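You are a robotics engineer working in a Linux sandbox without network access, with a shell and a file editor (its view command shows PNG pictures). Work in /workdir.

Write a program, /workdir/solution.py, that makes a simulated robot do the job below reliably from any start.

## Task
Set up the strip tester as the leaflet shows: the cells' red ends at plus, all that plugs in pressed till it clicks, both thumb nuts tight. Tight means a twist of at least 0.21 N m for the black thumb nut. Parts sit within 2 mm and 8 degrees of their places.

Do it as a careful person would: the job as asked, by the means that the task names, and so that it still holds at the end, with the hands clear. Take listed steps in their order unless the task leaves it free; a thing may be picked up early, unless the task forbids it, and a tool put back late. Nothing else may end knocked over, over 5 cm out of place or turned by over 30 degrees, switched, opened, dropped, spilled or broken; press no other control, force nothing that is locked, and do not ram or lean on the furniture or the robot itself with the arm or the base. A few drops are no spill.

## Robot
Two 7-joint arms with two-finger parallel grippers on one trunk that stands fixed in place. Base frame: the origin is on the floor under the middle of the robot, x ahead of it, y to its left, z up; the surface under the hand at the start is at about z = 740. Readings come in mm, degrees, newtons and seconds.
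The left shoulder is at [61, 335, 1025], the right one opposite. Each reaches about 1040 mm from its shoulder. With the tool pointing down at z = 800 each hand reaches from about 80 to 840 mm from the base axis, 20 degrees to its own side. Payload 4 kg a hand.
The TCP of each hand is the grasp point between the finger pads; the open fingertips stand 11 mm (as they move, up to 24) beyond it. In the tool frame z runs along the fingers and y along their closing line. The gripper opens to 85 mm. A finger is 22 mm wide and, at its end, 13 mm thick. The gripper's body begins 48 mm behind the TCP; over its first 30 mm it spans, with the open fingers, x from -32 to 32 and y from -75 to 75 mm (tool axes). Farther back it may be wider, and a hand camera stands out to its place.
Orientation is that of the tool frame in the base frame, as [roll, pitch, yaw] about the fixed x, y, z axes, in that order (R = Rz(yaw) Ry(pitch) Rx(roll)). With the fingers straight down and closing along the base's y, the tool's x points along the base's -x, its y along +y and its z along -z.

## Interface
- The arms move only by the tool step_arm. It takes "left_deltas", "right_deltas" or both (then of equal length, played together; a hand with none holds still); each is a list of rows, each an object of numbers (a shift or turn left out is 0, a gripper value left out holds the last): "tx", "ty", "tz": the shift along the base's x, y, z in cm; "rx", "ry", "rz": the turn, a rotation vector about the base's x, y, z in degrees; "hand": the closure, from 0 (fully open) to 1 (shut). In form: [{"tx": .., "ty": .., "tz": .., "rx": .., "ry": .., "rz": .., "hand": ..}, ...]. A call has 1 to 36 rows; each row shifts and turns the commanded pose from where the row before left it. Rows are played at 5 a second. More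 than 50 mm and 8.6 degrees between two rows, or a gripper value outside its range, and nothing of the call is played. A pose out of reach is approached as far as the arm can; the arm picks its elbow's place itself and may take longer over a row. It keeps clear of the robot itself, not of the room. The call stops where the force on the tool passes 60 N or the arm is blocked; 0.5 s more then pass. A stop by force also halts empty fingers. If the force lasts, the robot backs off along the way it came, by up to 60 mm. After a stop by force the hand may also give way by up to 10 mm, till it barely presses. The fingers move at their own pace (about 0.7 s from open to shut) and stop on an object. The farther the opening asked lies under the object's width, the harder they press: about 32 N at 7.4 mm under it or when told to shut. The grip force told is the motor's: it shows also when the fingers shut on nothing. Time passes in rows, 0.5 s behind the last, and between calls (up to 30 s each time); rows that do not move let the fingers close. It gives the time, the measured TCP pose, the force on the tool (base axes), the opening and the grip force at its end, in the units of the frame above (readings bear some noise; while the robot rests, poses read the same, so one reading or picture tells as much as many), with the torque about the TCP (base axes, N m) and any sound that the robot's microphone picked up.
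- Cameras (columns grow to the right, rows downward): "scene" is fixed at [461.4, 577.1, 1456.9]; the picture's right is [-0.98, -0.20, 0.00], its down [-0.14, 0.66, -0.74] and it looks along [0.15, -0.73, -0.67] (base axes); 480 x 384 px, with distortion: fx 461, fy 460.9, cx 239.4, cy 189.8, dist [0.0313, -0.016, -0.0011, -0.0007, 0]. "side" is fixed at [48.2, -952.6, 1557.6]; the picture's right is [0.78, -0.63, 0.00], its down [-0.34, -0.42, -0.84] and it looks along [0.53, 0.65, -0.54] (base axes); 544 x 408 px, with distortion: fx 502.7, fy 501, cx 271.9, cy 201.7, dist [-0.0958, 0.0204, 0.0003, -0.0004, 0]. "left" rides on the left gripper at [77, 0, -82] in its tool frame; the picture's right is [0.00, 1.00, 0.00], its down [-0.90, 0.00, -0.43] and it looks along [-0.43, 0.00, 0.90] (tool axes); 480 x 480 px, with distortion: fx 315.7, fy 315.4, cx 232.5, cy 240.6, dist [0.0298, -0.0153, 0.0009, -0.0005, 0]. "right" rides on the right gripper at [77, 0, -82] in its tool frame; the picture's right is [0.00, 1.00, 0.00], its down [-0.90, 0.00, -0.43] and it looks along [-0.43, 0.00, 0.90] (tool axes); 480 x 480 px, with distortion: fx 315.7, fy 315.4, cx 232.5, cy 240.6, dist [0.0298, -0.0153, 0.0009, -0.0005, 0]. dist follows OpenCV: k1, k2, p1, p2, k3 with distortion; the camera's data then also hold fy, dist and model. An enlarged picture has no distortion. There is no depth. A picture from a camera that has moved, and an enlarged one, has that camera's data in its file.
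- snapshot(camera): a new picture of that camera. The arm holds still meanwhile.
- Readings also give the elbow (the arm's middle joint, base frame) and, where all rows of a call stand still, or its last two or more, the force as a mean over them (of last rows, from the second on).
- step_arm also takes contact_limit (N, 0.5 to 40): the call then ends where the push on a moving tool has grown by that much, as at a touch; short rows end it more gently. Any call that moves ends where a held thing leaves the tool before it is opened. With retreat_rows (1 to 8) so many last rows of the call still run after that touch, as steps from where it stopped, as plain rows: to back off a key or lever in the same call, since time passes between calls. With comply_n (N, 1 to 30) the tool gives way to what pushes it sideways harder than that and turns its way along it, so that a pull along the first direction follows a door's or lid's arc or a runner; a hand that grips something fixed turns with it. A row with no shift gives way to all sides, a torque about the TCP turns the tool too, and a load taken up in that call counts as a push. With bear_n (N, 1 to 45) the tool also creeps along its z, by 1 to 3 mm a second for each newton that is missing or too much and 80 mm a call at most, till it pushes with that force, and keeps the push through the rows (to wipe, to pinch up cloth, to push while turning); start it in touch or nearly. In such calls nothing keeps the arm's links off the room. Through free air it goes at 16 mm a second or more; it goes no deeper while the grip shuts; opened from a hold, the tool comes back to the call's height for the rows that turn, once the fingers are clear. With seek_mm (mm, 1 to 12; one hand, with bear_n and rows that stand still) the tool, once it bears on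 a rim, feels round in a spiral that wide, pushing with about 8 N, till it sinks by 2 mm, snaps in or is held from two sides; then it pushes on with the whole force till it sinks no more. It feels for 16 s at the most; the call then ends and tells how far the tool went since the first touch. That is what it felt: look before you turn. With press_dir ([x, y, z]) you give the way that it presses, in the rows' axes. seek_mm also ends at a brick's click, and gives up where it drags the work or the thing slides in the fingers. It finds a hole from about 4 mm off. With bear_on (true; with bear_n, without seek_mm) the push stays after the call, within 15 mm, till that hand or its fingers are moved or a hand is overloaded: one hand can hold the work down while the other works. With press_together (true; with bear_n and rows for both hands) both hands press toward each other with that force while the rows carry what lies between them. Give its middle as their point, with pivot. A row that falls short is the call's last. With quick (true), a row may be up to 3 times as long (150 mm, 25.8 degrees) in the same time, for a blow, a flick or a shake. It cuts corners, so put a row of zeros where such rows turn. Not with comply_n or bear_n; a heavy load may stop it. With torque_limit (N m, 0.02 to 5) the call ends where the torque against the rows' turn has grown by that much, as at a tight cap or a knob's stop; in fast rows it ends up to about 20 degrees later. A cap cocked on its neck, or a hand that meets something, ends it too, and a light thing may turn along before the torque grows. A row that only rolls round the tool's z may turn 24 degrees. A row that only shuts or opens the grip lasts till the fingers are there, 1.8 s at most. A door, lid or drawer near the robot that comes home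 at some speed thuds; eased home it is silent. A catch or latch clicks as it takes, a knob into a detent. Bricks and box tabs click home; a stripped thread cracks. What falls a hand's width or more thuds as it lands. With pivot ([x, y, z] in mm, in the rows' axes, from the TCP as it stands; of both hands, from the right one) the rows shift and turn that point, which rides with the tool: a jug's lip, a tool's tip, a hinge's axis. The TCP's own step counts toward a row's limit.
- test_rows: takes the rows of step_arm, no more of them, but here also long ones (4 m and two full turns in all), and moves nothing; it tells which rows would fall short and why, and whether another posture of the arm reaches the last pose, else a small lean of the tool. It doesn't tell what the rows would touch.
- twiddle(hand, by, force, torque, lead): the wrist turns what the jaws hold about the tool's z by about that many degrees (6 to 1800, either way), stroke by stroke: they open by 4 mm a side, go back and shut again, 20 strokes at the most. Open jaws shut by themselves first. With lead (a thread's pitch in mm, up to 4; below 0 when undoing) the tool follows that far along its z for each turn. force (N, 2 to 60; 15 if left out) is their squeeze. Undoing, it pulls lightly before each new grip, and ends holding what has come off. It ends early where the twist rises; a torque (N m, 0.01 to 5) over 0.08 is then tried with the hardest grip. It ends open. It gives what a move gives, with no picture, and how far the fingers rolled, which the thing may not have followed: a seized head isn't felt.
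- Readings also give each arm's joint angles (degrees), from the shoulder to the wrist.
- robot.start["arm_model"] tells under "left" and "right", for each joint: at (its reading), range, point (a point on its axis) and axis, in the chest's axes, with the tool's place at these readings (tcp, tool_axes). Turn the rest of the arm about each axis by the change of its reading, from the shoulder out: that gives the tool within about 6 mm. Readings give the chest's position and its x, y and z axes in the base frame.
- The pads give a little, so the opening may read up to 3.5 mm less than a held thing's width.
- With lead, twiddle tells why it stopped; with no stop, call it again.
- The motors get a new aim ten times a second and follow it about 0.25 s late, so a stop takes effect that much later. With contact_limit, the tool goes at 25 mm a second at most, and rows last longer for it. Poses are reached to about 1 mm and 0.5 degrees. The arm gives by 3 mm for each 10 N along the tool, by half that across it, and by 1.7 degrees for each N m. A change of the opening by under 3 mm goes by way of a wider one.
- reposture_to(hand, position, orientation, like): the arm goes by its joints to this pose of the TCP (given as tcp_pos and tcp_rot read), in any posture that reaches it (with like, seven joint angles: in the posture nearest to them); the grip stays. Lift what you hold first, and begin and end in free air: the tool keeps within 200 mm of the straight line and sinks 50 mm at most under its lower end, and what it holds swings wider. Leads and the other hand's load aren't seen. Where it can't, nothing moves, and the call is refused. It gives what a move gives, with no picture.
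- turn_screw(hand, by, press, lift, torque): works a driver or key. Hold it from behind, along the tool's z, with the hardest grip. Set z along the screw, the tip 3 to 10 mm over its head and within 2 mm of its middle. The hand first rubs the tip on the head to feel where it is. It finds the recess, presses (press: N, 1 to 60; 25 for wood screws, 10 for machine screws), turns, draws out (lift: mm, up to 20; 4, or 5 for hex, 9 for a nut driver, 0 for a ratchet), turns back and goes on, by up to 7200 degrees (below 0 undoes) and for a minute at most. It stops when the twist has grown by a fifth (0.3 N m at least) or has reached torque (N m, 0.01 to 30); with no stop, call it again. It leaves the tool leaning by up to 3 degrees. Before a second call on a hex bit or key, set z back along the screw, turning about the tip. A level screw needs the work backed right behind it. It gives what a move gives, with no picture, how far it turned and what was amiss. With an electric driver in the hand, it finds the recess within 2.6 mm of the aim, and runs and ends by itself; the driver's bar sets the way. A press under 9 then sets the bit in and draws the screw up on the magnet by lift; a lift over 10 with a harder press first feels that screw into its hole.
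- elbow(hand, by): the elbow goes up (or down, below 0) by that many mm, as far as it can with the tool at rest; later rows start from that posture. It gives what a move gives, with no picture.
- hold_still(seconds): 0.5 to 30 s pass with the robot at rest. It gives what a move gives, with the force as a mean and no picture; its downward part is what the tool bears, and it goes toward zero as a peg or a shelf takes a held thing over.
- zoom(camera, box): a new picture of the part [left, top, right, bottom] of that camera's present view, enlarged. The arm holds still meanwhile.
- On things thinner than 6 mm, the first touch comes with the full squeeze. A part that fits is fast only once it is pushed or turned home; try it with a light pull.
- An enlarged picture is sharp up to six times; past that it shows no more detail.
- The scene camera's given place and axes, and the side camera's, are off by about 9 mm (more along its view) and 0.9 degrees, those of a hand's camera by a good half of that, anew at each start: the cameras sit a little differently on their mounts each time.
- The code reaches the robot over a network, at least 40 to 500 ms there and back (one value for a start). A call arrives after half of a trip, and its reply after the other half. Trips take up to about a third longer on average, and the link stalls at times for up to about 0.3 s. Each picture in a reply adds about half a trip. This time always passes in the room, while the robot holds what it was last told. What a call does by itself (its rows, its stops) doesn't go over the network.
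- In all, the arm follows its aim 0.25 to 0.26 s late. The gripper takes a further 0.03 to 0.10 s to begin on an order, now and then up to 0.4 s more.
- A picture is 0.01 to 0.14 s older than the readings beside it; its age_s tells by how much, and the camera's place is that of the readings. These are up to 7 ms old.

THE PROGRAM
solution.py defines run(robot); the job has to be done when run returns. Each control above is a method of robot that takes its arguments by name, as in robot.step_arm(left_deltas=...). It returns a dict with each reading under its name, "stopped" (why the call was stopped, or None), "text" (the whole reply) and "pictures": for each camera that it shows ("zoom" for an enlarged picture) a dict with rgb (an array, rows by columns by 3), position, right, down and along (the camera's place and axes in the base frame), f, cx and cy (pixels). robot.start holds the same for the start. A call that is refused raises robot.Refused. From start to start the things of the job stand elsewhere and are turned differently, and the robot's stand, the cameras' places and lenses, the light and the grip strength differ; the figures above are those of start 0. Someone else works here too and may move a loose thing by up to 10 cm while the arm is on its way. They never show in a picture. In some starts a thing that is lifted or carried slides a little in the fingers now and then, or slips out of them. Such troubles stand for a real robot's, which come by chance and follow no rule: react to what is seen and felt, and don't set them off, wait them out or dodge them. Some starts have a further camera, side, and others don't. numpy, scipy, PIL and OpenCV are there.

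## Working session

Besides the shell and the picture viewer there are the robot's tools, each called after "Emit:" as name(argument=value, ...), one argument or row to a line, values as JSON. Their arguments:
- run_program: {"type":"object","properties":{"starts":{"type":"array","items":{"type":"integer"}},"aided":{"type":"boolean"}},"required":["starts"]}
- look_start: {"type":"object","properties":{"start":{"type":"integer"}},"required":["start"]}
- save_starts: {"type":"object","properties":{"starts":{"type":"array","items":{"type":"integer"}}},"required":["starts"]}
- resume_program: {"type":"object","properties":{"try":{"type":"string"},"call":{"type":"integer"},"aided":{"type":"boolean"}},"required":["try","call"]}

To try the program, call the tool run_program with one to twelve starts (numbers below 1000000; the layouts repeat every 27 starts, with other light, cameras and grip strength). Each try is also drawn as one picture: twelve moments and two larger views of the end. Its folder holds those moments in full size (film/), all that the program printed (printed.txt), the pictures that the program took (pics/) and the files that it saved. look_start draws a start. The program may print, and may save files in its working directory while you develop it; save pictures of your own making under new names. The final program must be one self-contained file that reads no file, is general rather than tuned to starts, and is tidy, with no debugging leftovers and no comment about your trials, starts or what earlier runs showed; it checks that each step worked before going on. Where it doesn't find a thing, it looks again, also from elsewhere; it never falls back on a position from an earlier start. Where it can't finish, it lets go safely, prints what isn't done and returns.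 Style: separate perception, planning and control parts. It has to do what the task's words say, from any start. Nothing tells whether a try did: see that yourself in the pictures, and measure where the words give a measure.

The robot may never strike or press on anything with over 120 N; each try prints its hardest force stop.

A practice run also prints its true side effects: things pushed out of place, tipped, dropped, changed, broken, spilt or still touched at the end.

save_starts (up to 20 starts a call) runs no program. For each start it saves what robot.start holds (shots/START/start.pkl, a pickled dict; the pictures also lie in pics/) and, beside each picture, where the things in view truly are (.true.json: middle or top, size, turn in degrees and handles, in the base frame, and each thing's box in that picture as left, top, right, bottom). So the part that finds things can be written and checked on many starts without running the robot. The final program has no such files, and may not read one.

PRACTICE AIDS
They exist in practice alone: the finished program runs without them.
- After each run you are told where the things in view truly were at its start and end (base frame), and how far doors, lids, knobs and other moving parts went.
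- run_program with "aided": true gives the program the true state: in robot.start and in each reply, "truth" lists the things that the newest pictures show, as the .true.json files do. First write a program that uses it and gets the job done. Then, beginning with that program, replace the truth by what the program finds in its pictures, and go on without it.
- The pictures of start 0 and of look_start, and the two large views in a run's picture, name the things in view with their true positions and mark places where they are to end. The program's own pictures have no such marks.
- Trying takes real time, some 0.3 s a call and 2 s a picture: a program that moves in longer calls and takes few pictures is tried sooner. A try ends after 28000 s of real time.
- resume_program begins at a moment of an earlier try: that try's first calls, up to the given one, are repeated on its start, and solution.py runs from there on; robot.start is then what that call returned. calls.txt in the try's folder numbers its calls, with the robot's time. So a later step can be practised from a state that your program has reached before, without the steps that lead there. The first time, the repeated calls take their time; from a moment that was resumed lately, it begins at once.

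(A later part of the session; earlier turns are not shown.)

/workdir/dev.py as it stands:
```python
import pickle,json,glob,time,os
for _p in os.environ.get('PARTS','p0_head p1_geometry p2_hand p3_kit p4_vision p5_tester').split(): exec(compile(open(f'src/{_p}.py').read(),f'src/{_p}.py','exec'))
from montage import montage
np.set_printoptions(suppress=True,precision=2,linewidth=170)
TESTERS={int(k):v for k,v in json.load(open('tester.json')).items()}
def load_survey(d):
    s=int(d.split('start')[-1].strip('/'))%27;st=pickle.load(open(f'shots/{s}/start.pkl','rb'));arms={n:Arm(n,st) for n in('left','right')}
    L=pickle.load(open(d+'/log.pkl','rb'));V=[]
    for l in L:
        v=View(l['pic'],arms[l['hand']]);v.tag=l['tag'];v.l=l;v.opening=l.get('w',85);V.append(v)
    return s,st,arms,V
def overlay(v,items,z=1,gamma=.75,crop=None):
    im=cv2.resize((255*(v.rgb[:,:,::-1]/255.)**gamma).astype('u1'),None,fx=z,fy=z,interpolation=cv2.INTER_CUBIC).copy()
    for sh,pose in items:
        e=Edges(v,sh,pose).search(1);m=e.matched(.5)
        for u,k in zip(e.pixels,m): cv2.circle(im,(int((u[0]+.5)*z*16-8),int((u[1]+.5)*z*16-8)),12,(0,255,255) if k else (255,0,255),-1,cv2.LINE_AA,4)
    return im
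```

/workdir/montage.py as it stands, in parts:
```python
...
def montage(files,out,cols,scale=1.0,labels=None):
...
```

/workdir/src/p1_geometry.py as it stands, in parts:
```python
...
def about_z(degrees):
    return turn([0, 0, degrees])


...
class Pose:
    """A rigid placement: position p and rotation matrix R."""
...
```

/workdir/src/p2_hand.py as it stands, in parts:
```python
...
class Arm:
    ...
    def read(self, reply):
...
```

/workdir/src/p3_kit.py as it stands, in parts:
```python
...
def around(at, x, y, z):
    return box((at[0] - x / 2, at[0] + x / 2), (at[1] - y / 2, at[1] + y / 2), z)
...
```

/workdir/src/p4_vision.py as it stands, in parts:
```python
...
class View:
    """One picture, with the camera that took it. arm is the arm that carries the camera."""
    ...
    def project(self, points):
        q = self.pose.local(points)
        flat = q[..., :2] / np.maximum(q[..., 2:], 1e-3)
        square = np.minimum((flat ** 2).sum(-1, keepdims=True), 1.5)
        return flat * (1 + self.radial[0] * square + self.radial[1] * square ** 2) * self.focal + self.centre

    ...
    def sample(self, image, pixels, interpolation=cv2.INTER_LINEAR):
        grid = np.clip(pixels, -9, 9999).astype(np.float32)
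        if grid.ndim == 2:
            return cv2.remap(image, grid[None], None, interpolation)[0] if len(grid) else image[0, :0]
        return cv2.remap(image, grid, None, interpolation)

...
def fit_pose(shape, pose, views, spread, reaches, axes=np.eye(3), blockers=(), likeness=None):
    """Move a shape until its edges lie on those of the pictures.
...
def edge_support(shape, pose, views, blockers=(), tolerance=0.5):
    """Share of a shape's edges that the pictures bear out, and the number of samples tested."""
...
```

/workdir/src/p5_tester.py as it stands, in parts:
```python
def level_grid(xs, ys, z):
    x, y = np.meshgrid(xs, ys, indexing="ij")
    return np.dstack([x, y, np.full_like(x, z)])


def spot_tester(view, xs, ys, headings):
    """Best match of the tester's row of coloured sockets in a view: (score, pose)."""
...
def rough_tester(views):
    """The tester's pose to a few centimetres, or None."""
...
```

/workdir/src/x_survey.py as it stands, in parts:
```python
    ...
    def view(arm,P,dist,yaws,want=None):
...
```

```bash
cd /workdir && cat src/p2_hand.py src/p3_kit.py src/p4_vision.py
```

```text
# ======================================================================================
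# The robot's hand and arms
# ======================================================================================

TOOL_DOWN = np.diag([-1.0, 1.0, -1.0])
CAMERA_MOUNT = Pose([77.0, 0.0, -81.8], about_z(90) @ turn([-25.44, 0, 0]))
FULL_OPENING = 85.0
PAD_HALF_WIDTH = 11.0


def fingertip(opening):
    """How far the fingertips stand beyond the TCP at this opening."""
    return np.sqrt(57.1 ** 2 - (opening / 2 - 4.9) ** 2) - 32.5


def hand_boxes(opening, held=None):
    """Boxes (centres, half sizes) in the tool frame that enclose the hand.

    With held, they cover all finger positions between that width and the opening.
    """
    inner, outer = (opening if held is None else held) / 2, opening / 2
    tip, back = fingertip(2 * inner), fingertip(opening)
    spans = [((-38, 38), (-44, 44), (-150, -50)), ((-46, 46), (-46, 46), (-350, -135)),
             ((62, 100), (-15, 15), (-135, -78)), ((-54, 78), (-47, 47), (-168, -135)),
             ((-54, 62), (-40, 40), (-135, -82))]
    finger = [((-11, 11), (inner, outer + 7.5), (back - 38, tip)),
              ((-8, 8), (inner, outer + 13), (back - 38, tip - 3)),
              ((-14, 14), (inner, outer + 18), (back - 58, tip - 35)),
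              ((-11, 11), (inner, outer + 32), (back - 62, tip - 41)),
              ((-20, 20), (inner, outer + 16), (-90, tip - 41)),
              ((-16, 16), (50, 72), (-95, -32))]
    spans += finger + [(x, (-y[1], -y[0]), z) for x, y, z in finger]
    spans = np.array(spans, float)
    return spans.mean(2), (spans[..., 1] - spans[..., 0]) / 2


def tool_axes(yaw, lean=(0.0, 0.0)):
    """Tool orientation from a yaw and from the degrees that the fingers lean toward +x and +y."""
    return turn([lean[1], -lean[0], 0]) @ about_z(yaw) @ TOOL_DOWN


def yaw_and_lean(R):
    lean = unit(R[:2, 2]) * angle_between(R[:, 2], -UP)
    return Pose(R=turn([lean[1], -lean[0], 0]).T @ R @ TOOL_DOWN).heading, lean


class Arm:
    """What one arm can reach, and its latest readings."""

    LONGEST, SHORTEST = 727.0, 275.0

    def __init__(self, name, start):
        self.name = name
        self.side = 1.0 if name == "left" else -1.0
        model = start["arm_model"][name]
        joints = np.array(model["point"])
        self.shoulder = joints[1] + start["chest position"]
        self.upper = np.linalg.norm(joints[3] - joints[1])
        self.fore = np.linalg.norm(joints[5] - joints[3])
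        self.hand = np.linalg.norm(model["tcp"] - joints[5])
        self.offset = np.zeros(3)
        self.camera = CAMERA_MOUNT
        self.focal_scale = 1.0
        self.read(start)

    def read(self, reply):
        def value(key):
            return np.array(reply[f"{self.name}_{key}"], float)

        self.reading = Pose(value("tcp_pos"), Rotation.from_euler("xyz", value("tcp_rot"), degrees=True).as_matrix())
        self.opening = float(value("gripper_width"))
        self.squeeze = float(value("grip_force"))
        self.force, self.torque = value("contact_force"), value("wrist_torque")
        self.joints = value("joint angles")

    @property
    def pose(self):
        """The tool's pose, in the frame that the hand camera's pictures are given in."""
        return self.reading.shifted(self.offset)

    def posture(self, pose):
        """Shoulder-to-wrist distance, wrist bend and wrist roll at a tool pose, with the elbow up."""
        line = pose.p - self.hand * pose.R[:, 2] - self.shoulder
        stretch = np.linalg.norm(line)
        along = line / stretch
        cosine = min((self.fore ** 2 + stretch ** 2 - self.upper ** 2) / (2 * self.fore * stretch), 1.0)
        forearm = (along * cosine - unit(UP - along[2] * along) * np.sqrt(1 - cosine ** 2)) @ pose.R
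        bend = np.degrees(np.arccos(np.clip(forearm[2], -1, 1)))
        return stretch, bend, -self.side * np.degrees(np.arctan2(forearm[1], forearm[0]))

    def strain(self, pose):
        """How awkward a tool pose is for this arm: 0 is easy, infinity is out of reach."""
        stretch, bend, roll = self.posture(pose)
        across = -self.side * (pose.p - self.hand * pose.R[:, 2])[1]
        if not (self.SHORTEST < stretch < self.LONGEST and 14 < bend < 110 and abs(roll) < 168 and across < 260):
            return np.inf
        excess = [(stretch - 705) / 15, (340 - stretch) / 50, (30 - bend) / 10, (bend - 100) / 10,
                  (abs(roll) - 150) / 15, (across - 120) / 100]
        return float(np.sum(np.maximum(excess, 0) ** 2))

    def drawn_in(self, pose):
        """The pose, moved level toward the shoulder as far as is needed to reach it."""
        line = pose.p - self.hand * pose.R[:, 2] - self.shoulder
        room = np.sqrt(max((self.LONGEST - 1) ** 2 - line[2] ** 2, 0.0))
        return pose.shifted(-unit(line * [1, 1, 0]) * max(np.linalg.norm(line[:2]) - room, 0.0))

    def glide(self, start, goal, roll):
        """Poses from start to goal, turning the way round that the wrist's range allows.

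        roll is the wrist's roll at the start. Also gives the roll at the goal.
        """
        (yaw0, lean0), (yaw1, lean1) = yaw_and_lean(start.R), yaw_and_lean(goal.R)

        def between(swing, shares):
            return [Pose(start.p + t * (goal.p - start.p), tool_axes(yaw0 + t * swing, lean0 + t * (lean1 - lean0)))
                    for t in shares]

        swing = wrap(yaw1 - yaw0)
        rolls = np.array([self.posture(p)[2] for p in between(swing, np.linspace(0, 1, 9))])
        end = roll + wrap(rolls[0] - roll) + wrap(np.diff(rolls)).sum()
        swing -= self.side * 360 * round((rolls[-1] - end) / 360)
        turning = np.hypot(swing, 0) + np.linalg.norm(lean1 - lean0)
        count = int(max(np.linalg.norm(goal.p - start.p) / 42, turning / 8)) + 1
        return between(swing, np.arange(1, count + 1) / count), rolls[-1]
TABLE = 740.0
DECK = TABLE + 34.0
FOCAL_SPREAD=1.0
SOCKETS = {"fuse": (-44, -14), "relay": (-44, -47), "green lamp": (-44, -83), "red lamp": (-44, -117)}
def around(at, x, y, z):
    return box((at[0] - x / 2, at[0] + x / 2), (at[1] - y / 2, at[1] + y / 2), z)
MARK_SOLIDS=[around((34.2,0),31.3,126,(0,7.3)),around(SOCKETS['fuse'],24.6,14.5,(0,7.3)),around(SOCKETS['relay'],28.7,22.5,(0,7.3)),cylinder(11.95,(0,7.3),SOCKETS['green lamp']),cylinder(11.95,(0,7.3),SOCKETS['red lamp']),
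   around((-44,10.6),21.8,3,(0,15)),around((-44,76.6),21.8,3,(0,15))]
TESTER_MARKS=Shape(MARK_SOLIDS,creases=False)
# ======================================================================================
# Perception: pictures and the fitting of shapes to them
# ======================================================================================

class View:
    """One picture, with the camera that took it. arm is the arm that carries the camera."""

    def __init__(self, picture, arm=None):
        self.rgb = picture["rgb"]
        axes = np.array([picture["right"], picture["down"], picture["along"]], float).T
        self.told = Pose(picture["position"], Rotation.from_matrix(axes).as_matrix())
        self.told_focal = np.array([picture["f"], picture.get("fy", picture["f"])], float)
        self.centre = np.array([picture["cx"], picture["cy"]], float)
        self.radial = picture.get("dist", (0.0, 0.0))[:2]
        self.size = np.array(self.rgb.shape[1::-1])
        self.arm = arm
        self.tool = self.told @ CAMERA_MOUNT.inverse()
        self.opening = arm.opening if arm else None
        self.cache = {}

    @property
    def pose(self):
        return self.tool @ self.arm.camera if self.arm else self.told

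    @property
    def focal(self):
        return self.told_focal * (self.arm.focal_scale if self.arm else 1.0)

    def project(self, points):
        q = self.pose.local(points)
        flat = q[..., :2] / np.maximum(q[..., 2:], 1e-3)
        square = np.minimum((flat ** 2).sum(-1, keepdims=True), 1.5)
        return flat * (1 + self.radial[0] * square + self.radial[1] * square ** 2) * self.focal + self.centre

    def ray(self, pixels):
        flat = (np.asarray(pixels, float) - self.centre) / self.focal
        return np.concatenate([flat, np.ones_like(flat[..., :1])], -1) @ self.pose.R.T

    def on_level(self, pixels, z):
        ray = self.ray(pixels)
        return self.pose.p + ray * (z - self.pose.p[2]) / np.minimum(ray[..., 2:], -1e-6)

    def scale(self, points):
        """Pixels per millimetre at these points."""
        return self.focal[0] / np.maximum(self.pose.local(points)[..., 2], 1.0)

    def sample(self, image, pixels, interpolation=cv2.INTER_LINEAR):
        grid = np.clip(pixels, -9, 9999).astype(np.float32)
        if grid.ndim == 2:
            return cv2.remap(image, grid[None], None, interpolation)[0] if len(grid) else image[0, :0]
        return cv2.remap(image, grid, None, interpolation)

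    def remember(self, key, make):
        if key not in self.cache:
            self.cache[key] = make()
        return self.cache[key]

    @property
    def clear(self):
        """Mask of the pixels that the camera's own fingers leave free."""
        def make():
            mask = np.ones(self.rgb.shape[:2], np.uint8)
            for centre, half in zip(*hand_boxes(self.opening)) if self.arm else ():
                if centre[2] > -70:
                    corners = centre + (half + 0.4) * np.array(list(itertools.product((-1, 1), repeat=3)))
                    hull = cv2.convexHull(np.clip(self.project(self.tool.apply(corners)), -3e4, 3e4).astype(np.int32))
                    cv2.fillConvexPoly(mask, hull, 0)
            mask[:2] = mask[-2:] = mask[:, :2] = mask[:, -2:] = 0
            return mask
        return self.remember("clear", make)

    def shows(self, points):
        return self.sample(self.clear, self.project(points), cv2.INTER_NEAREST) > 0

    @property
    def channels(self):
        """Brightness and two colour differences, lightly smoothed."""
        def make():
            r, g, b = np.moveaxis(self.rgb.astype(np.float32), 2, 0)
            return cv2.GaussianBlur(np.dstack([(r + g + b) / 3, r - g, (r + g) / 2 - b]), (0, 0), 0.8)
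        return self.remember("channels", make)


class Edges:
    """The edges of a shape that should show in a view, and the picture's edges found beside them."""

    def __init__(self, view, shape, pose, blockers=(), outline_only=False):
        self.view = view
        eye = view.pose.p
        index, rim = shape.visible_edges(pose.local(eye))
        if outline_only:
            index, rim = index[rim], rim[rim]
        points = pose.apply(shape.points[index])
        keep = view.shows(points)
        for other, place in blockers:
            sight = unit(pose.apply(shape.centre) - eye)
            offset = place.apply(other.centre) - eye
            if np.linalg.norm(np.cross(offset, sight)) < other.radius + shape.radius:
                keep &= ~other.hides(place.local(eye), place.local(points), -0.2)
        index, points = index[keep], points[keep]
        self.rim, self.local = rim[keep], shape.points[index]
        self.pixels, self.scale = view.project(points), view.scale(points)
        self.along = unit(view.project(points + 0.1 * shape.tangents[index] @ pose.R.T) - self.pixels)
        across = self.along[:, ::-1] * [-1, 1]
        outward = view.project(points + 0.1 * (shape.one + shape.other)[index] @ pose.R.T) - self.pixels
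        self.across = across * np.where((across * outward).sum(1) < 0, -1, 1)[:, None]
        self.offset = np.zeros(len(index))
        self.found = np.zeros(len(index), bool)

    def search(self, reach, likeness=None):
        """Find the picture's edge within reach (mm) of each sample.

        With likeness, an image that is high on the thing, only its falling edges count.
        """
        if not len(self.local):
            return self
        width = max(reach * self.scale.mean(), 1.2)
        stride = max(width / 14, 1.0)
        steps = np.arange(-int(width / stride) - 3, int(width / stride) + 4) * stride
        line = self.pixels[:, None] + self.across[:, None] * steps[:, None]
        image = self.view.channels if likeness is None else likeness
        profile = np.mean([self.view.sample(image, line + k * self.along[:, None]) for k in (-1.5, 0, 1.5)], 0)
        change = profile[:, 2:] - profile[:, :-2]
        if likeness is None:
            strength = np.linalg.norm(change, axis=2) / (profile[..., 0].mean(1, keepdims=True) + 40)
            least = 0.025
        else:
            strength, least = -change, 0.08
        free = self.view.sample(self.view.clear, line, cv2.INTER_NEAREST)
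        strength = strength * free[:, 2:] * free[:, :-2]
        middle, places = strength[:, 1:-1], steps[2:-2]
        peaks = (middle >= strength[:, 2:]) & (middle > strength[:, :-2]) & (middle > least)
        merit = peaks * np.sqrt(np.maximum(middle, 0)) * np.exp(-0.5 * (places / (0.7 * width)) ** 2)
        best, rows = merit.argmax(1), np.arange(len(merit))
        before, at, after = (strength[rows, best + k] for k in range(3))
        fraction = 0.5 * (before - after) / np.minimum(before - 2 * at + after, -1e-9)
        self.offset = places[best] + stride * np.clip(fraction, -0.5, 0.5)
        self.found = merit.max(1) > 0
        return self

    def planes(self):
        """The found samples, and normals (camera axes) of the planes of sight through their edges."""
        across = self.across[self.found]
        hit = self.pixels[self.found] + across * self.offset[self.found, None]
        depth = -(across * (hit - self.view.centre)).sum(1)
        return self.local[self.found], unit(np.c_[across * self.view.focal, depth])

    def matched(self, tolerance):
        return self.found & (np.abs(self.offset) < np.maximum(tolerance * self.scale, 0.9))


def fit_pose(shape, pose, views, spread, reaches, axes=np.eye(3), blockers=(), likeness=None):
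    """Move a shape until its edges lie on those of the pictures.

    spread holds how far the pose may be off: three shifts (mm) and three turns (degrees) along axes.
    """
    spread = np.asarray(spread, float) + 1e-4
    basis = np.kron(np.eye(2), axes)
    moved = np.zeros(6)
    for reach in reaches:
        points, normals, eyes = [np.zeros((0, 3))], [np.zeros((0, 3))], [np.zeros((0, 3))]
        for view in views:
            edges = Edges(view, shape, pose, blockers, likeness is not None)
            local, normal = edges.search(reach, likeness and likeness(view)).planes()
            points.append(local)
            normals.append(normal @ view.pose.R.T)
            eyes.append(np.tile(view.pose.p, (len(local), 1)))
        points, normals, eyes = map(np.vstack, (points, normals, eyes))
        if len(points) < 8:
            break
        for _ in range(4):
            world = pose.apply(points)
            error = ((world - eyes) * normals).sum(1)
            slope = np.c_[normals, np.radians(np.cross(world - pose.p, normals))] @ basis
            weight = 1 / (1 + (error / (0.35 * reach)) ** 2) ** 2 / (0.3 + 0.4 * reach) ** 2
            step = -np.linalg.solve(slope.T @ (slope * weight[:, None]) + np.diag(spread ** -2),
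                                    slope.T @ (weight * error) + moved * spread ** -2)
            moved += step
            pose = pose.nudged(basis @ step)
    return pose


def edge_support(shape, pose, views, blockers=(), tolerance=0.5):
    """Share of a shape's edges that the pictures bear out, and the number of samples tested."""
    hits = count = 0.0
    for view in views:
        edges = Edges(view, shape, pose, blockers).search(2 * tolerance)
        weight = np.where(edges.rim, 1.0, 0.6)
        hits += weight[edges.matched(tolerance)].sum()
        count += weight.sum()
    return hits / max(count, 1.0), count
```

```bash
cd /workdir && cat src/p5_tester.py src/x_survey.py t_cal.py exlib.py montage.py truths.py
```

```text
def level_grid(xs, ys, z):
    x, y = np.meshgrid(xs, ys, indexing="ij")
    return np.dstack([x, y, np.full_like(x, z)])


def spot_tester(view, xs, ys, headings):
    """Best match of the tester's row of coloured sockets in a view: (score, pose)."""
    cell = xs[1] - xs[0]
    r, g, b = np.moveaxis(view.sample(view.rgb, view.project(level_grid(xs, ys, DECK + 6))).astype(np.float32), 2, 0)
    total = r + g + b + 30
    tints = {"red lamp": 5 * (r - np.maximum(g, b)), "green lamp": 8 * (g - np.maximum(r, b)),
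             "relay": 8 * (b - np.maximum(r, g)), "fuse": 6 * (np.minimum(r, g) - b)}
    tints = {k: cv2.GaussianBlur(np.clip(t / total, 0, 1), (0, 0), 7 / cell) for k, t in tints.items()}
    best = (0.0, None)
    for heading in headings:
        score = 1.0
        for name, tint in tints.items():
            dx, dy, _ = about_z(heading) @ [*SOCKETS[name], 0] / cell
            score = score * cv2.warpAffine(tint, np.array([[1, 0, -dy], [0, 1, -dx]]), tint.shape[::-1])
        i, j = np.unravel_index(score.argmax(), score.shape)
        if score[i, j] ** 0.25 > best[0]:
            best = (score[i, j] ** 0.25, Pose([xs[i], ys[j], DECK], about_z(heading)))
    return best


def rough_tester(views):
    """The tester's pose to a few centimetres, or None."""
    xs, ys = np.arange(250.0, 1000, 3), np.arange(-500.0, 500, 3)
    spots = sorted((spot_tester(v, xs, ys, range(-40, 41, 5)) for v in views), key=lambda s: -s[0])
    spots = [pose for score, pose in spots if score > 0.45]
    if not spots:
        return None
    spots = max(([q for q in spots if np.linalg.norm(q.p - p.p) < 60] for p in spots), key=len)
    return Pose(np.median([p.p for p in spots], 0), about_z(np.median([p.heading for p in spots])))


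def calibrate(views, guess):
    """Find how the hand cameras sit on their mounts, and the tester's pose, from views of the tester.

    Gives that pose and the median misfit of the edges in mm.
    """
    arms = list(dict.fromkeys(v.arm for v in views))
    span = np.arange(-50.0, 50)
    seen = []
    for view in views:
        score, pose = spot_tester(view, guess.p[0] + span, guess.p[1] + span, guess.heading + np.arange(-8, 9, 2))
        if score > 0.4:
            pose = fit_pose(TESTER_MARKS, pose, [view], [5, 5, 5, 1, 1, 3], (5, 4, 3, 2, 1.5, 1))
            if edge_support(TESTER_MARKS, pose, [view])[0] > 0.6:
                seen.append((view, pose))
    if any(sum(v.arm is arm for v, _ in seen) < 3 for arm in arms):
        return None, np.inf
    spread = np.r_[np.tile([4, 4, 6, 0.5, 0.5, 0.5, FOCAL_SPREAD], len(arms)), 50, 50, 1.0, 10]
    numbers = np.zeros(len(spread))

    def adopt(numbers):
        for arm, own in zip(arms, numbers[:-4].reshape(-1, 7)):
            arm.camera, arm.focal_scale = CAMERA_MOUNT @ Pose(own[:3], turn(own[3:6])), 1 + own[6] / 100
        return guess.nudged([*numbers[-4:-1], 0, 0, numbers[-1]])

    def misfit(numbers):
        tester = adopt(numbers)
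        errors = [(e.view.pose.local(tester.apply(points)) * normals).sum(1)
                  for e in edges for points, normals in [e.planes()]]
        return np.r_[np.concatenate(errors), 0.6 * numbers / spread]

    for reach in (1.0, 1.0, 0.7):
        edges = [Edges(view, TESTER_MARKS, pose).search(reach) for view, pose in seen]
        numbers = least_squares(misfit, numbers, x_scale=spread).x
        result = least_squares(misfit, numbers, x_scale=spread, loss="soft_l1", f_scale=0.25)
        numbers = result.x
        tester = adopt(numbers)
        seen = [(v, fit_pose(TESTER_MARKS, tester, [v], [0.5, 0.5, 0.5, 0.1, 0.1, 0.1], (1.5, 1))) for v, _ in seen]
    for view in views:
        view.cache.pop("clear", None)
    return tester, float(np.median(np.abs(result.fun)))
import pickle,time
def rough(pics):
    xs=np.arange(250,1000,2.);ys=np.arange(-400,400,2.);R=[]
    for c,p in pics.items():
        X,Y=np.meshgrid(xs,ys,indexing='ij');q=(np.dstack([X,Y,np.full_like(X,778)])-p['position'])@np.array([p['right'],p['down'],p['along']]).T
        a,b=q[...,0]/q[...,2],q[...,1]/q[...,2];r=a*a+b*b;k=p['dist'];s=1+k[0]*r+k[1]*r*r
        u=np.where((r<1.3)&(q[...,2]>0),a*s*p['f']+p['cx'],-9);v=b*s*p['fy']+p['cy']
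        o=cv2.remap(p['rgb'],u.astype('f4'),v.astype('f4'),cv2.INTER_LINEAR).astype('f4');r,g,b=np.moveaxis(o,2,0);t=r+g+b+30
        red=np.clip((r-np.maximum(g,b))/t*5,0,1);blue=np.clip((b-np.maximum(r,g))/t*8,0,1);yel=np.clip((np.minimum(r,g)-b)/t*6,0,1);grn=np.clip((g-np.maximum(r,b))/t*8,0,1)
        F=lambda m,dx,dy:ndimage.shift(cv2.GaussianBlur(m,(0,0),3.5),(-dx/2,-dy/2),order=0)
        sc=F(red,-44,-117)*F(grn,-44,-83)*F(blue,-44,-47)*F(yel,-44,-14)
        i=np.unravel_index(sc.argmax(),sc.shape)
        if sc.max()**.25>.45: R.append((xs[i[0]],ys[i[1]]))
    return np.r_[np.median(R,0),774]
def run(robot):
    t0=time.time()
    arms=[Arm(n,robot.start) for n in('left','right')];log=[]
    T=rough(robot.start['pictures']);print(T)
    def go(arm,goal):
        path,roll=arm.glide(arm.pose,goal,arm.joints[6]);path=[arm.drawn_in(p) for p in path];rows=[]
        for a,b in zip([arm.pose]+path,path+path[-1:]):
            rows.append(dict(zip(('tx','ty','tz','rx','ry','rz'),map(float,[*(b.p-a.p)/10,*turn_vector(b.R@a.R.T)]))))
        for k in range(0,len(rows),36):
            r=robot.step_arm(**{arm.name+'_deltas':rows[k:k+36]})
            for a in arms:a.read(r)
        print(arm.name,len(rows),np.round(arm.pose.p-goal.p,1),np.round(turn_vector(arm.pose.R@goal.R.T),1),np.round(arm.posture(goal)),arm.joints,r['stopped'])
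    def view(arm,P,dist,yaws,want=None):
        best=[]
        for yaw in yaws:
            for lean in [(0,0)]+[(a*np.cos(b),a*np.sin(b)) for a in(12,24,36) for b in np.radians(np.arange(0,360,30))]:
                R=tool_axes(yaw,lean);d=R@[-np.sin(.21),0,np.cos(.21)]
                g=Pose(P-d*dist-R@CAMERA_MOUNT.p,R);s=arm.strain(g)
                if g.p[2]<890 or g.p[0]>T[0]+70: continue
                best.append((s+(angle_between(d,-UP if want is None else want)/15)**2+abs(arm.posture(g)[2]-arm.joints[6])/120,len(best),g))
        c,_,g=min(best)
        if not np.isfinite(c): print('no view',P);return
        go(arm,g)
        return True
    def shot(arm,tag,box=(0,0,480,480)):
        z=robot.zoom(camera=arm.name,box=list(box));log.append(dict(tag=tag,hand=arm.name,p=arm.pose.p,R=arm.pose.R,pic=z['pictures']['zoom']))
    park=lambda a:Pose([380,a.side*470,1000],tool_axes(a.side*70))
    go(arms[1],park(arms[1]))
    for arm in arms:
        s=arm.side
        for x,y in((-170,300),(-170,100),(70,100),(70,300)):
            if view(arm,np.array([T[0]+x,T[1]+s*y,750]),330,[-40,-20,0,20,40,140,160,180,200,220]): shot(arm,'survey')
        for yaw,want in((170,(0,0,-1)),(130,(.3,s*.3,-1)),(85,(.1,0,-1)),(25,(.6,0,-1))):
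            if view(arm,T+[-5,-10,0],250,[s*(yaw+k) for k in(-15,0,15)],unit(want)): shot(arm,'cal',(65,0,405,340))
        go(arm,park(arm))
    pickle.dump(log,open('log.pkl','wb'));print('time',time.time()-t0)
exec(open('dev.py').read())
for d in sorted(glob.glob('runs/007*')):
    s,st,arms,V=load_survey(d);t0=time.time()
    g=rough_tester([View(p) for p in st['pictures'].values()]);t1=time.time()
    T,m=calibrate([v for v in V if v.tag=='cal'],g)
    print(s,g.p,g.heading,T.p-[*TESTERS[s],774],round(T.heading,3),round(m,3),round(t1-t0,1),round(time.time()-t1,1))
    for a in arms.values():
        e=CAMERA_MOUNT.inverse()@a.camera;print('   ',e.p,turn_vector(e.R),round(a.focal_scale,4),np.array([fit_pose(TESTER_MARKS,T,[v],[3,3,0,0,0,0],(1.5,1,.7)).p[:2]-T.p[:2] for v in V if v.arm is a and v.tag=='cal']).ravel(),np.array([v.tool.p-v.l['p'] for v in V if v.arm is a]).mean(0),np.array([v.tool.p-v.l['p'] for v in V if v.arm is a]).std(0))
import numpy as np, pickle, time
from scipy.spatial.transform import Rotation as Rot
def R_of(r): return Rot.from_euler('xyz',r,degrees=True).as_matrix()
def rv(v): return Rot.from_rotvec(v,degrees=True).as_matrix()
D=R_of([180,0,180])
def ori(yaw,lean=(0,0)):
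    # lean: degrees that the fingers point toward +x, +y
    return rv([lean[1],-lean[0],0])@rv([0,0,yaw])@D
def split(R):
    z=R[:,2];h=np.hypot(z[0],z[1]);a=np.degrees(np.arctan2(h,-z[2]))
    lean=z[:2]/max(h,1e-9)*a
    Y=rv([lean[1],-lean[0],0]).T@R@D.T
    return np.degrees(np.arctan2(Y[1,0],Y[0,0])),lean
class X:
    def __init__(s,robot):
        s.r=robot;s.st=robot.start;s.log=[];s.yaw={h:split(s.pose(h)[1])[0] for h in ('left','right')}
    def pose(s,h): return np.array(s.st[h+'_tcp_pos']),R_of(s.st[h+'_tcp_rot'])
    def go(s,hand,p,yaw,lean=(0,0),grip=None,step=45,**kw):
        p0,R0=s.pose(hand);y0,l0=split(R0);y0+=360*round((s.yaw[hand]-y0)/360)
        p=np.array(p,float);lean=np.array(lean,float)
        n=int(max(np.linalg.norm(p-p0)/step,(abs(yaw-y0)+np.linalg.norm(lean-l0))/8,0))+1
        rows=[];Rp=R0
        for k in range(1,n+1):
            R=ori(y0+(yaw-y0)*k/n,l0+(lean-l0)*k/n);w=Rot.from_matrix(R@Rp.T).as_rotvec(degrees=True);Rp=R;d=(p-p0)/n/10
            rows.append(dict(tx=d[0],ty=d[1],tz=d[2],rx=w[0],ry=w[1],rz=w[2]))
        if grip is not None: rows[0]['hand']=grip
        for k in range(0,n,36): s.st=s.r.step_arm(**{hand+'_deltas':rows[k:k+36]},**kw)
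        p1,R1=s.pose(hand);s.yaw[hand]=yaw
        print(hand,'err',np.round(p1-p,1),np.round(Rot.from_matrix(R1@R.T).as_rotvec(degrees=True),1),s.st[hand+'_joint angles'],s.st['stopped'])
    def rows(s,hand,rows,**kw):
        s.st=s.r.step_arm(**{hand+'_deltas':rows},**kw);s.show(hand)
    def show(s,hand):
        t=s.st;print(' ',t['t'],t[hand+'_tcp_pos'],t[hand+'_tcp_rot'],'F',t[hand+'_contact_force'],'T',t[hand+'_wrist_torque'],'w',t[hand+'_gripper_width'],t[hand+'_grip_force'],t['stopped'],[l for l in t['text'].split('\n') if not l.startswith(('left_','right_','chest','t:'))])
    def zoom(s,hand,P,rad,tag=''):
        p,R=s.pose(hand)
        c=p+R@np.array([76.5,0,-81.5]);A=R@np.array([[0,1,0],[-.903,0,-.43],[-.43,0,.903]]).T
        q=A.T@(np.array(P)-c);u=232.5+315.7*q[0]/q[2];v=240.6+315.4*q[1]/q[2];r=min(max(315*rad/q[2],20),240)
        u=np.clip(u,r,480-r);v=np.clip(v,r,480-r)
        box=[int(max(0,u-r)),int(max(0,v-r)),int(min(480,u+r)),int(min(480,v+r))]
        z=s.r.zoom(camera=hand,box=box)
        s.log.append(dict(tag=tag,hand=hand,p=p,R=R,pic=z['pictures']['zoom'],box=box,truth=z.get('truth'),st={k:v for k,v in s.st.items() if k!='pictures'}))
        return z
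    def snap(s,hand,tag=''):
        p,R=s.pose(hand)
        z=s.r.snapshot(camera=hand)
        s.log.append(dict(tag=tag,hand=hand,p=p,R=R,pic=z['pictures'][hand],truth=z.get('truth'),st={k:v for k,v in s.st.items() if k!='pictures'}))
    def aim(s,hand,P,yaw,dist,lean=(0,0),ang=10):
        R=ori(yaw,lean);a=np.radians(ang)
        q=np.array([76.5,0,-81.5])+dist*np.array([-np.sin(a),0,np.cos(a)])
        s.go(hand,np.array(P)-R@q,yaw,lean)
    def save(s,n='log.pkl'): pickle.dump(s.log,open(n,'wb'))
import sys,cv2,numpy as np
def montage(files,out,cols,scale=1.0,labels=None):
    ims=[cv2.imread(f) if isinstance(f,str) else f for f in files]
    ims=[cv2.resize(i,None,fx=scale,fy=scale,interpolation=cv2.INTER_AREA if scale<1 else cv2.INTER_CUBIC) for i in ims]
    h=max(i.shape[0] for i in ims);w=max(i.shape[1] for i in ims)
    rows=(len(ims)+cols-1)//cols
    M=np.zeros((rows*h,cols*w,3),np.uint8)
    for k,i in enumerate(ims):
        r,c=divmod(k,cols);M[r*h:r*h+i.shape[0],c*w:c*w+i.shape[1]]=i
        if labels: cv2.putText(M,str(labels[k]),(c*w+4,r*h+18),0,0.6,(0,255,255),2)
    cv2.imwrite(out,M)
if __name__=='__main__':
    montage(sys.argv[4:],sys.argv[1],int(sys.argv[2]),float(sys.argv[3]),[f.split('/')[-1] for f in sys.argv[4:]])
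import json,glob,numpy as np
def load(s):
    T={}
    for f in glob.glob(f'shots/{s}/pics/*.true.json'):
        for t in json.load(open(f))['things']:
            T[(t['name'],tuple(t['centre']))]=t
    return list(T.values())
if __name__=='__main__':
    A={}
    for s in range(27):
        L=load(s)
        print(s,len(L),end='; ')
        for t in L: A.setdefault(t['name'],[]).append((s,t))
    print()
    for n,L in A.items():
        C=np.array([t['centre'] for s,t in L])
        print(n,len(L),C.min(0),C.max(0),set(tuple(t['size']) for s,t in L),set(k for s,t in L for k in t))
        print('   tilts',[(s,t['tilt'],t['centre'][2]) for s,t in L if t['tilt']>0])
    for n in ['sample strip','clear press plate']:
        for s,t in A[n]: print(s,t['centre'],t['yaw'],t['tilt'],t['foot_top_z'])
```

```bash
cd /workdir && cat > t_c1.py <<'E'
exec(open('dev.py').read())
ims=[];lab=[]
for d in sorted(glob.glob('runs/007*')):
    s,st,arms,V=load_survey(d)
    g=rough_tester([View(p) for p in st['pictures'].values()])
    print(s,g and g.p,g and g.heading)
    span=np.arange(-50.,50)
    for v in V:
        if v.tag!='cal':continue
        sc,p=spot_tester(v,g.p[0]+span,g.p[1]+span,g.heading+np.arange(-8,9,2))
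        sup=0
        if p:
            p=fit_pose(TESTER_MARKS,p,[v],[5,5,5,1,1,3],(5,4,3,2,1.5,1));sup=edge_support(TESTER_MARKS,p,[v])[0]
            print('  ',v.arm.name,round(sc,2),p.p,round(p.heading,1),round(sup,2))
        ims.append(overlay(v,[(TESTER_MARKS,p)] if p else []));lab.append(f'{s} {sc:.2f} {sup:.2f}')
montage(ims[:16],'v/a.png',4,.85,lab[:16])
E
python3 t_c1.py
```

```text
0 [772. -89. 774.] 0.0
1 [721. 109. 774.] 0.0
11 [ 727. -101.  774.] 0.0
6 [ 475. -137.  774.] 0.0
```

View /workdir/v/a.png

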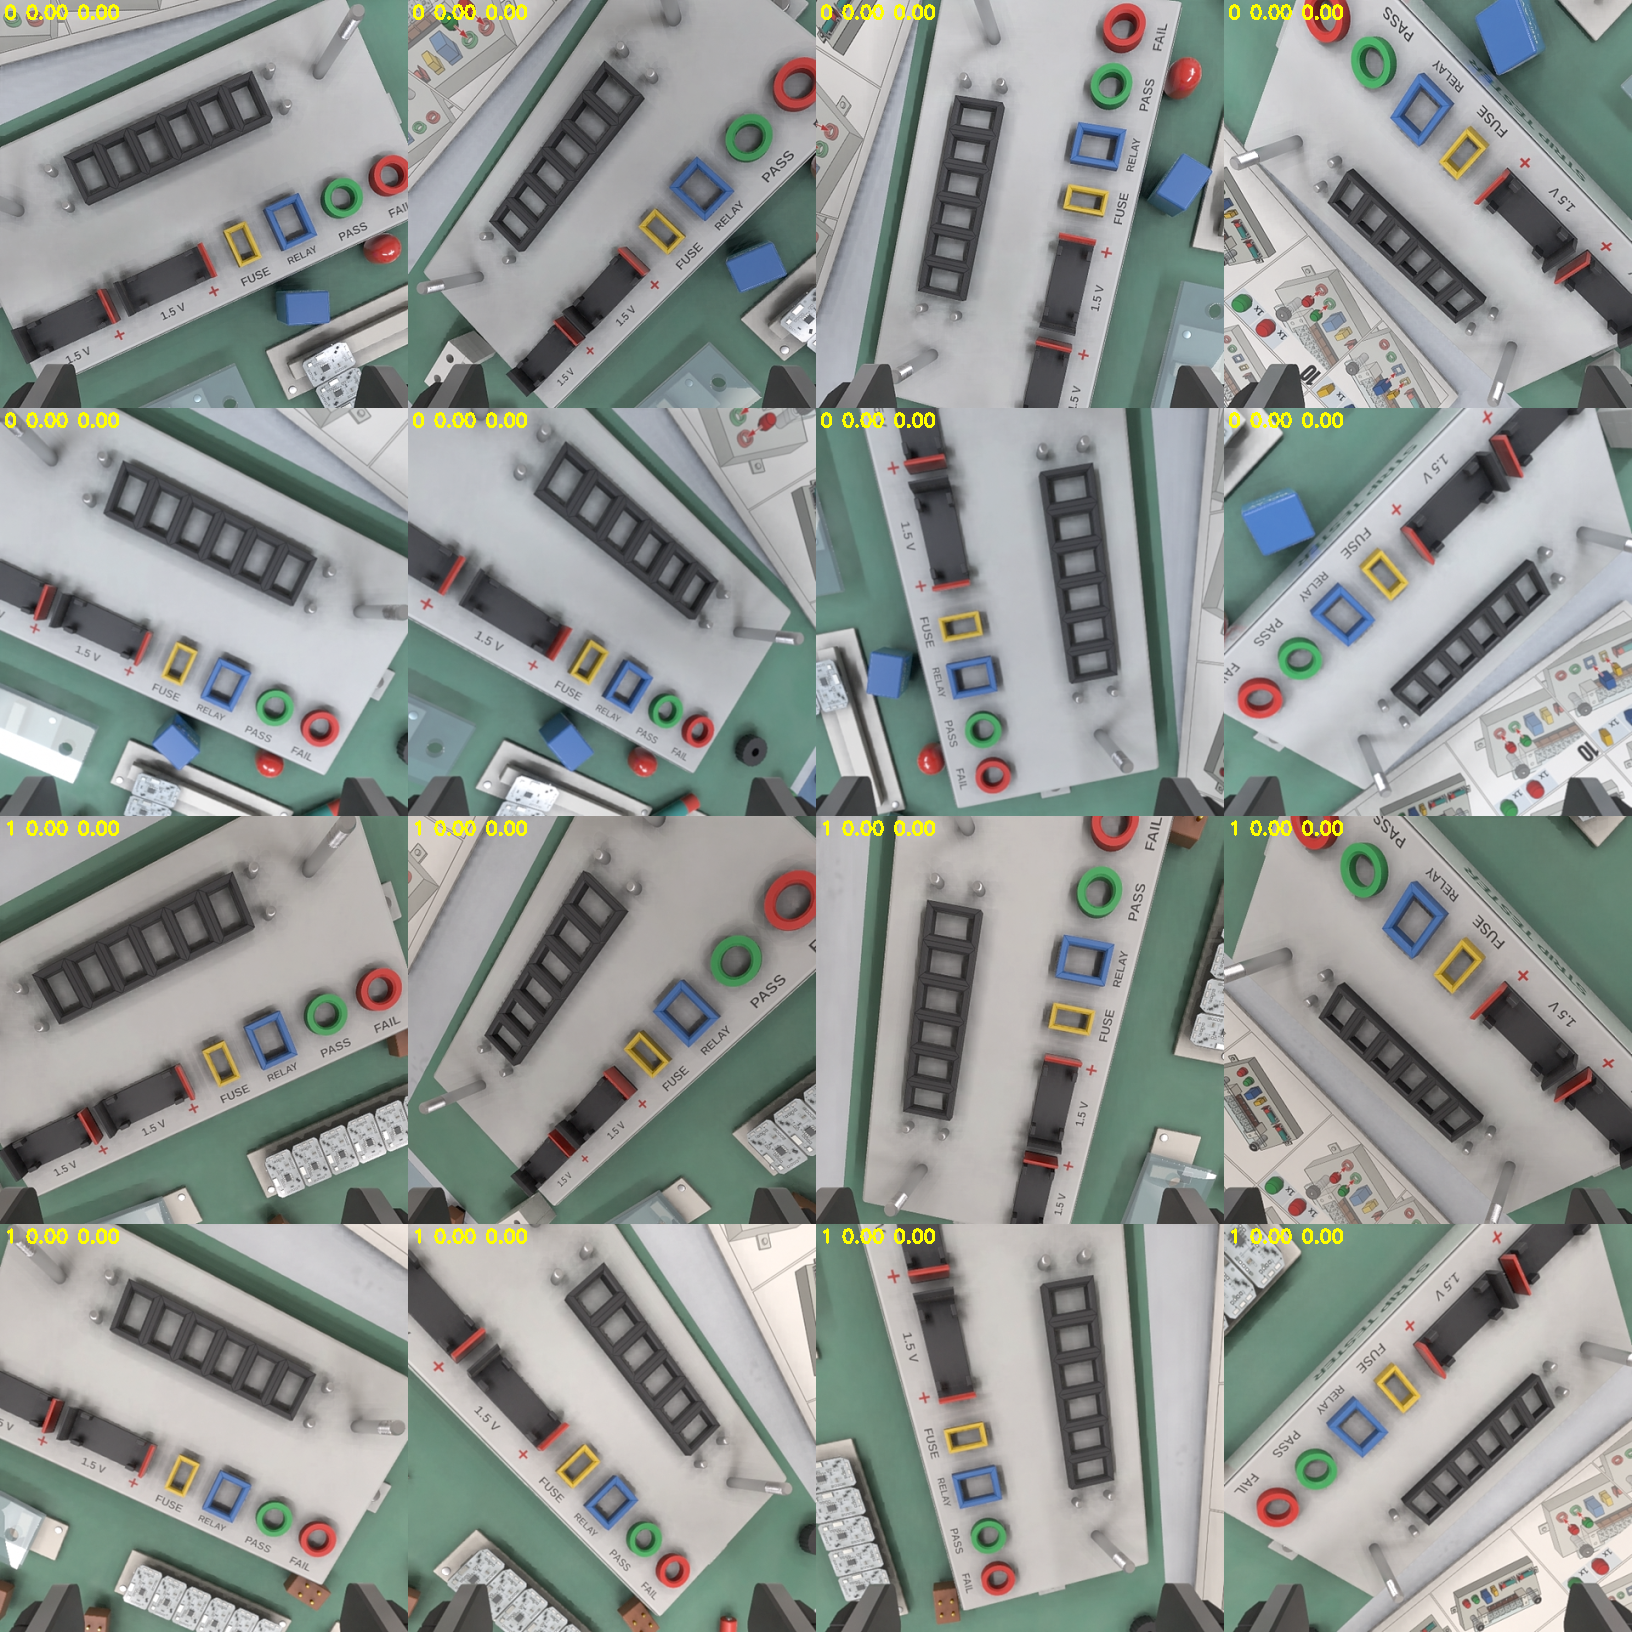

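```bash
cd /workdir && python3 - <<'E'
s=open('src/p5_tester.py').read()
old=s[s.index('def spot_tester'):s.index('def rough_tester')]
new='''def spot_tester(view, around, reach, cell, headings):
    """Best match of the tester's row of coloured sockets within reach of a place: (score, pose)."""
    margin = int(135 / cell)
    span = np.arange(-int(reach / cell) - margin, int(reach / cell) + margin + 1) * cell
    xs, ys = around[0] + span, around[1] + span
    r, g, b = np.moveaxis(view.sample(view.rgb, view.project(level_grid(xs, ys, DECK + 6))).astype(np.float32), 2, 0)
    tints = {"red lamp": 5 * (r - np.maximum(g, b)), "green lamp": 8 * (g - np.maximum(r, b)),
             "relay": 8 * (b - np.maximum(r, g)), "fuse": 6 * (np.minimum(r, g) - b)}
    tints = {k: cv2.GaussianBlur(np.clip(t / (r + g + b + 30), 0, 1), (0, 0), 7 / cell) for k, t in tints.items()}
    best = (0.0, None)
    for heading in headings:
        score = 1.0
        for name, tint in tints.items():
            dx, dy, _ = about_z(heading) @ [*SOCKETS[name], 0] / cell
            score = score * cv2.warpAffine(tint, np.array([[1, 0, -dy], [0, 1, -dx]]), tint.shape[::-1])
        score = score[margin:-margin, margin:-margin] ** 0.25
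        i, j = np.unravel_index(score.argmax(), score.shape)
        if score[i, j] > best[0]:
            best = (score[i, j], Pose([xs[i + margin], ys[j + margin], DECK], about_z(heading)))
    return best


'''
s=s.replace(old,new)
s=s.replace('''    xs, ys = np.arange(250.0, 1000, 3), np.arange(-500.0, 500, 3)
    spots = sorted((spot_tester(v, xs, ys, range(-40, 41, 5)) for v in views), key=lambda s: -s[0])''','''    spots = sorted((spot_tester(v, (620, 0), 380, 3, range(-40, 41, 5)) for v in views), key=lambda s: -s[0])''')
s=s.replace("    span = np.arange(-50.0, 50)\n","").replace("spot_tester(view, guess.p[0] + span, guess.p[1] + span, guess.heading + np.arange(-8, 9, 2))","spot_tester(view, guess.p, 50, 1.5, guess.heading + np.arange(-8, 9, 2))")
open('src/p5_tester.py','w').write(s)
E
sed -i 's/sc,p=spot_tester(v,g.p\[0\]+span,g.p\[1\]+span,/sc,p=spot_tester(v,g.p,50,1.5,/' t_c1.py; python3 t_c1.py; python3 t_cal.py
```

```text
0 [770. -90. 774.] 0.0
   left 0.48 [772.15 -95.72 774.59] -0.2 0.92
   left 0.43 [770.72 -94.12 772.75] -0.2 0.89
   left 0.5 [769.47 -91.41 773.64] -0.3 0.82
   left 0.49 [777.17 -86.14 772.7 ] -0.1 0.52
   right 0.46 [767.31 -88.24 774.68] 2.2 0.4
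   right 0.55 [772.45 -89.99 774.6 ] -0.5 0.88
   right 0.47 [769.37 -90.17 774.41] 1.9 0.46
   right 0.51 [781.56 -94.64 773.52] -4.2 0.39
1 [722. 108. 774.] 0.0
   left 0.46 [720.78 111.33 778.26] 1.8 0.36
   left 0.45 [728.14 108.97 778.73] 0.8 0.54
   left 0.42 [719.77 109.12 779.95] 1.2 0.37
   left 0.5 [730.03 103.96 773.43] -0.8 0.35
   right 0.44 [723.   107.12 772.73] 1.0 0.43
   right 0.49 [728.64 104.59 771.31] -0.2 0.63
   right 0.46 [733.21 104.75 776.1 ] -1.9 0.35
   right 0.5 [738.54 108.14 773.23] -2.6 0.37
11 [ 728. -102.  774.] 0.0
   left 0.48 [721.78 -92.52 777.56] 2.9 0.38
   left 0.45 [734.11 -95.45 775.33] -3.4 0.28
   left 0.42 [716.68 -92.82 777.61] 1.6 0.41
   left 0.47 [722.75 -91.09 778.02] 0.3 0.6
   right 0.48 [717.29 -93.21 769.1 ] 1.6 0.44
   right 0.59 [725.66 -98.36 770.33] -0.4 0.93
   right 0.48 [721.01 -94.31 769.63] 2.1 0.4
   right 0.56 [736.8  -95.58 773.77] -2.8 0.39
6 [ 476. -138.  774.] 0.0
   left 0.45 [ 477.5  -136.42  776.05] 0.5 0.42
   left 0.45 [ 481.28 -139.92  778.99] -0.7 0.42
   left 0.4 [ 476.26 -139.43  773.72] 0.9 0.43
   left 0.46 [ 480.39 -140.77  774.13] 0.2 0.29
   right 0.47 [ 470.52 -141.98  772.2 ] 2.3 0.36
   right 0.61 [ 475.81 -140.74  777.15] -0.0 0.95
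   right 0.46 [ 472.56 -140.84  772.31] 2.1 0.4
   right 0.45 [ 478.4  -139.26  777.23] -0.5 0.43Traceback (most recent call last):
  File "/workdir/t_cal.py", line 6, in <module>
    print(s,g.p,g.heading,T.p-[*TESTERS[s],774],round(T.heading,3),round(m,3),round(t1-t0,1),round(time.time()-t1,1))
                          ^^^
AttributeError: 'NoneType' object has no attribute 'p'
```

```bash
cd /workdir && python3 - <<'E'
s=open('src/p5_tester.py').read()
s=s.replace("    tints = {k: cv2.GaussianBlur(np.clip(t / (r + g + b + 30), 0, 1), (0, 0), 7 / cell) for k, t in tints.items()}\n","""    disc = cv2.getStructuringElement(cv2.MORPH_ELLIPSE, (2 * int(12.5 / cell) + 1,) * 2).astype(np.float32)
    tints = {k: cv2.filter2D(np.clip(t / (r + g + b + 30), 0, 1), -1, disc / disc.sum()).clip(0) for k, t in tints.items()}
""")
s=s.replace("guess.p, 50, 1.5, guess.heading + np.arange(-8, 9, 2))","guess.p, 50, 1.0, guess.heading + np.arange(-6, 7))")
open('src/p5_tester.py','w').write(s)
E
sed -i 's/g.p,50,1.5,g.heading+np.arange(-8,9,2)/g.p,50,1.,g.heading+np.arange(-6,7)/' t_c1.py; python3 t_c1.py; python3 t_cal.py
```

```text
0 [770. -90. 774.] 0.0
   left 0.63 [772.15 -95.72 774.58] -0.2 0.92
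   left 0.58 [770.72 -94.12 772.75] -0.2 0.89
   left 0.64 [769.47 -91.41 773.63] -0.3 0.82
   left 0.62 [772.03 -86.08 772.43] -0.1 0.93
   right 0.62 [772.55 -89.98 774.47] -0.3 0.75
   right 0.7 [772.45 -89.99 774.6 ] -0.5 0.88
   right 0.62 [773.9  -91.77 774.41] -0.3 0.78
   right 0.64 [776.13 -91.43 774.95] -0.4 0.94
1 [722. 111. 774.] 0.0
   left 0.57 [727.39 110.93 783.13] -0.0 0.84
   left 0.59 [725.54 106.49 782.95] -0.0 0.96
   left 0.52 [726.27 107.9  783.07] -0.0 0.86
   left 0.57 [723.17 104.12 776.9 ] -0.1 0.59
   right 0.58 [724.39 106.6  768.37] 0.1 0.68
   right 0.64 [728.35 104.41 766.53] 0.0 0.91
   right 0.62 [729.35 105.71 766.32] -0.1 0.85
   right 0.63 [733.59 110.08 768.36] -0.2 0.96
11 [728. -99. 774.] 0.0
   left 0.6 [728.14 -92.02 780.94] 0.3 0.76
   left 0.58 [724.74 -93.76 780.31] 0.1 0.89
   left 0.51 [723.51 -94.18 780.12] 0.2 0.82
   left 0.55 [717.7  -91.04 777.92] 0.3 0.96
   right 0.61 [721.52 -94.74 768.17] -0.5 0.73
   right 0.74 [725.66 -98.36 770.33] -0.4 0.93
   right 0.62 [726.28 -96.15 769.16] -0.4 0.85
   right 0.69 [731.77 -93.53 771.41] -0.3 0.94
6 [ 476. -138.  774.] 0.0
   left 0.59 [ 478.61 -137.92  771.11] 0.1 0.45
   left 0.58 [ 481.47 -139.66  763.05] -0.2 0.9
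   left 0.52 [ 477.78 -142.2   766.88] -0.2 0.59
   left 0.56 [ 475.67 -140.1   769.75] 0.5 0.63
   right 0.62 [ 475.86 -142.65  776.87] -0.1 0.73
   right 0.74 [ 475.81 -140.74  777.16] -0.0 0.95
   right 0.61 [ 477.07 -141.18  777.08] -0.1 0.83
   right 0.55 [ 475.27 -139.    777.03] 0.0 0.92
0 [770. -90. 774.] 0.0 [-0.46  0.01  1.65] 0.265 0.219 1.0 7.2
    [-4.62  0.47  2.58] [ 0.03 -0.18 -0.47] 0.9832 [-0.18 -0.22 -0.11 -0.43  0.28  0.01  0.14 -0.14] [ 0.28 -0.37 -0.47] [0.25 0.13 0.14]
    [-0.02  1.07  4.15] [ 0.63  0.32 -0.55] 0.9766 [ 0.04  0.05 -0.36  0.63  0.27 -0.    0.1   0.35] [ 0.16  0.84 -1.09] [0.18 0.41 0.42]
1 [722. 111. 774.] 0.0 [ 0.4  -0.42  1.01] 0.329 0.174 0.9 6.1
    [ 0.53 -1.9  11.3 ] [-0.33  0.3  -0.31] 0.9837 [ 0.05  0.47  0.02  0.12 -0.28 -0.27 -1.66 -0.9 ] [-0.38 -0.17 -0.68] [0.22 0.29 0.23]
    [ -5.98   0.08 -11.3 ] [ 0.07  0.77 -0.13] 1.0063 [ 0.28  0.01 -0.05  0.02  0.28  0.16  0.01 -0.25] [ 1.27 -0.24 -1.19] [0.19 0.14 0.05]
11 [728. -99. 774.] 0.0 [-0.06 -0.16 -2.21] 0.064 0.294 1.2 7.6
    [ 1.24 -1.13  1.16] [-0.56 -0.45  0.05] 1.0346 [ 0.25  0.08  0.34  0.6  -0.2   0.25 -0.29  0.32] [-0.3   0.64 -0.58] [0.19 0.2  0.28]
    [ -4.95  -6.91 -21.45] [-0.51  0.65 -0.28] 1.07 [ 0.43 -0.1   0.5  -0.74 -0.2   0.01 -0.25 -0.69] [-0.18 -1.42 -1.44] [0.27 0.5  0.32]Traceback (most recent call last):
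  File "/workdir/t_cal.py", line 6, in <module>
    print(s,g.p,g.heading,T.p-[*TESTERS[s],774],round(T.heading,3),round(m,3),round(t1-t0,1),round(time.time()-t1,1))
                          ^^^
AttributeError: 'NoneType' object has no attribute 'p'
```

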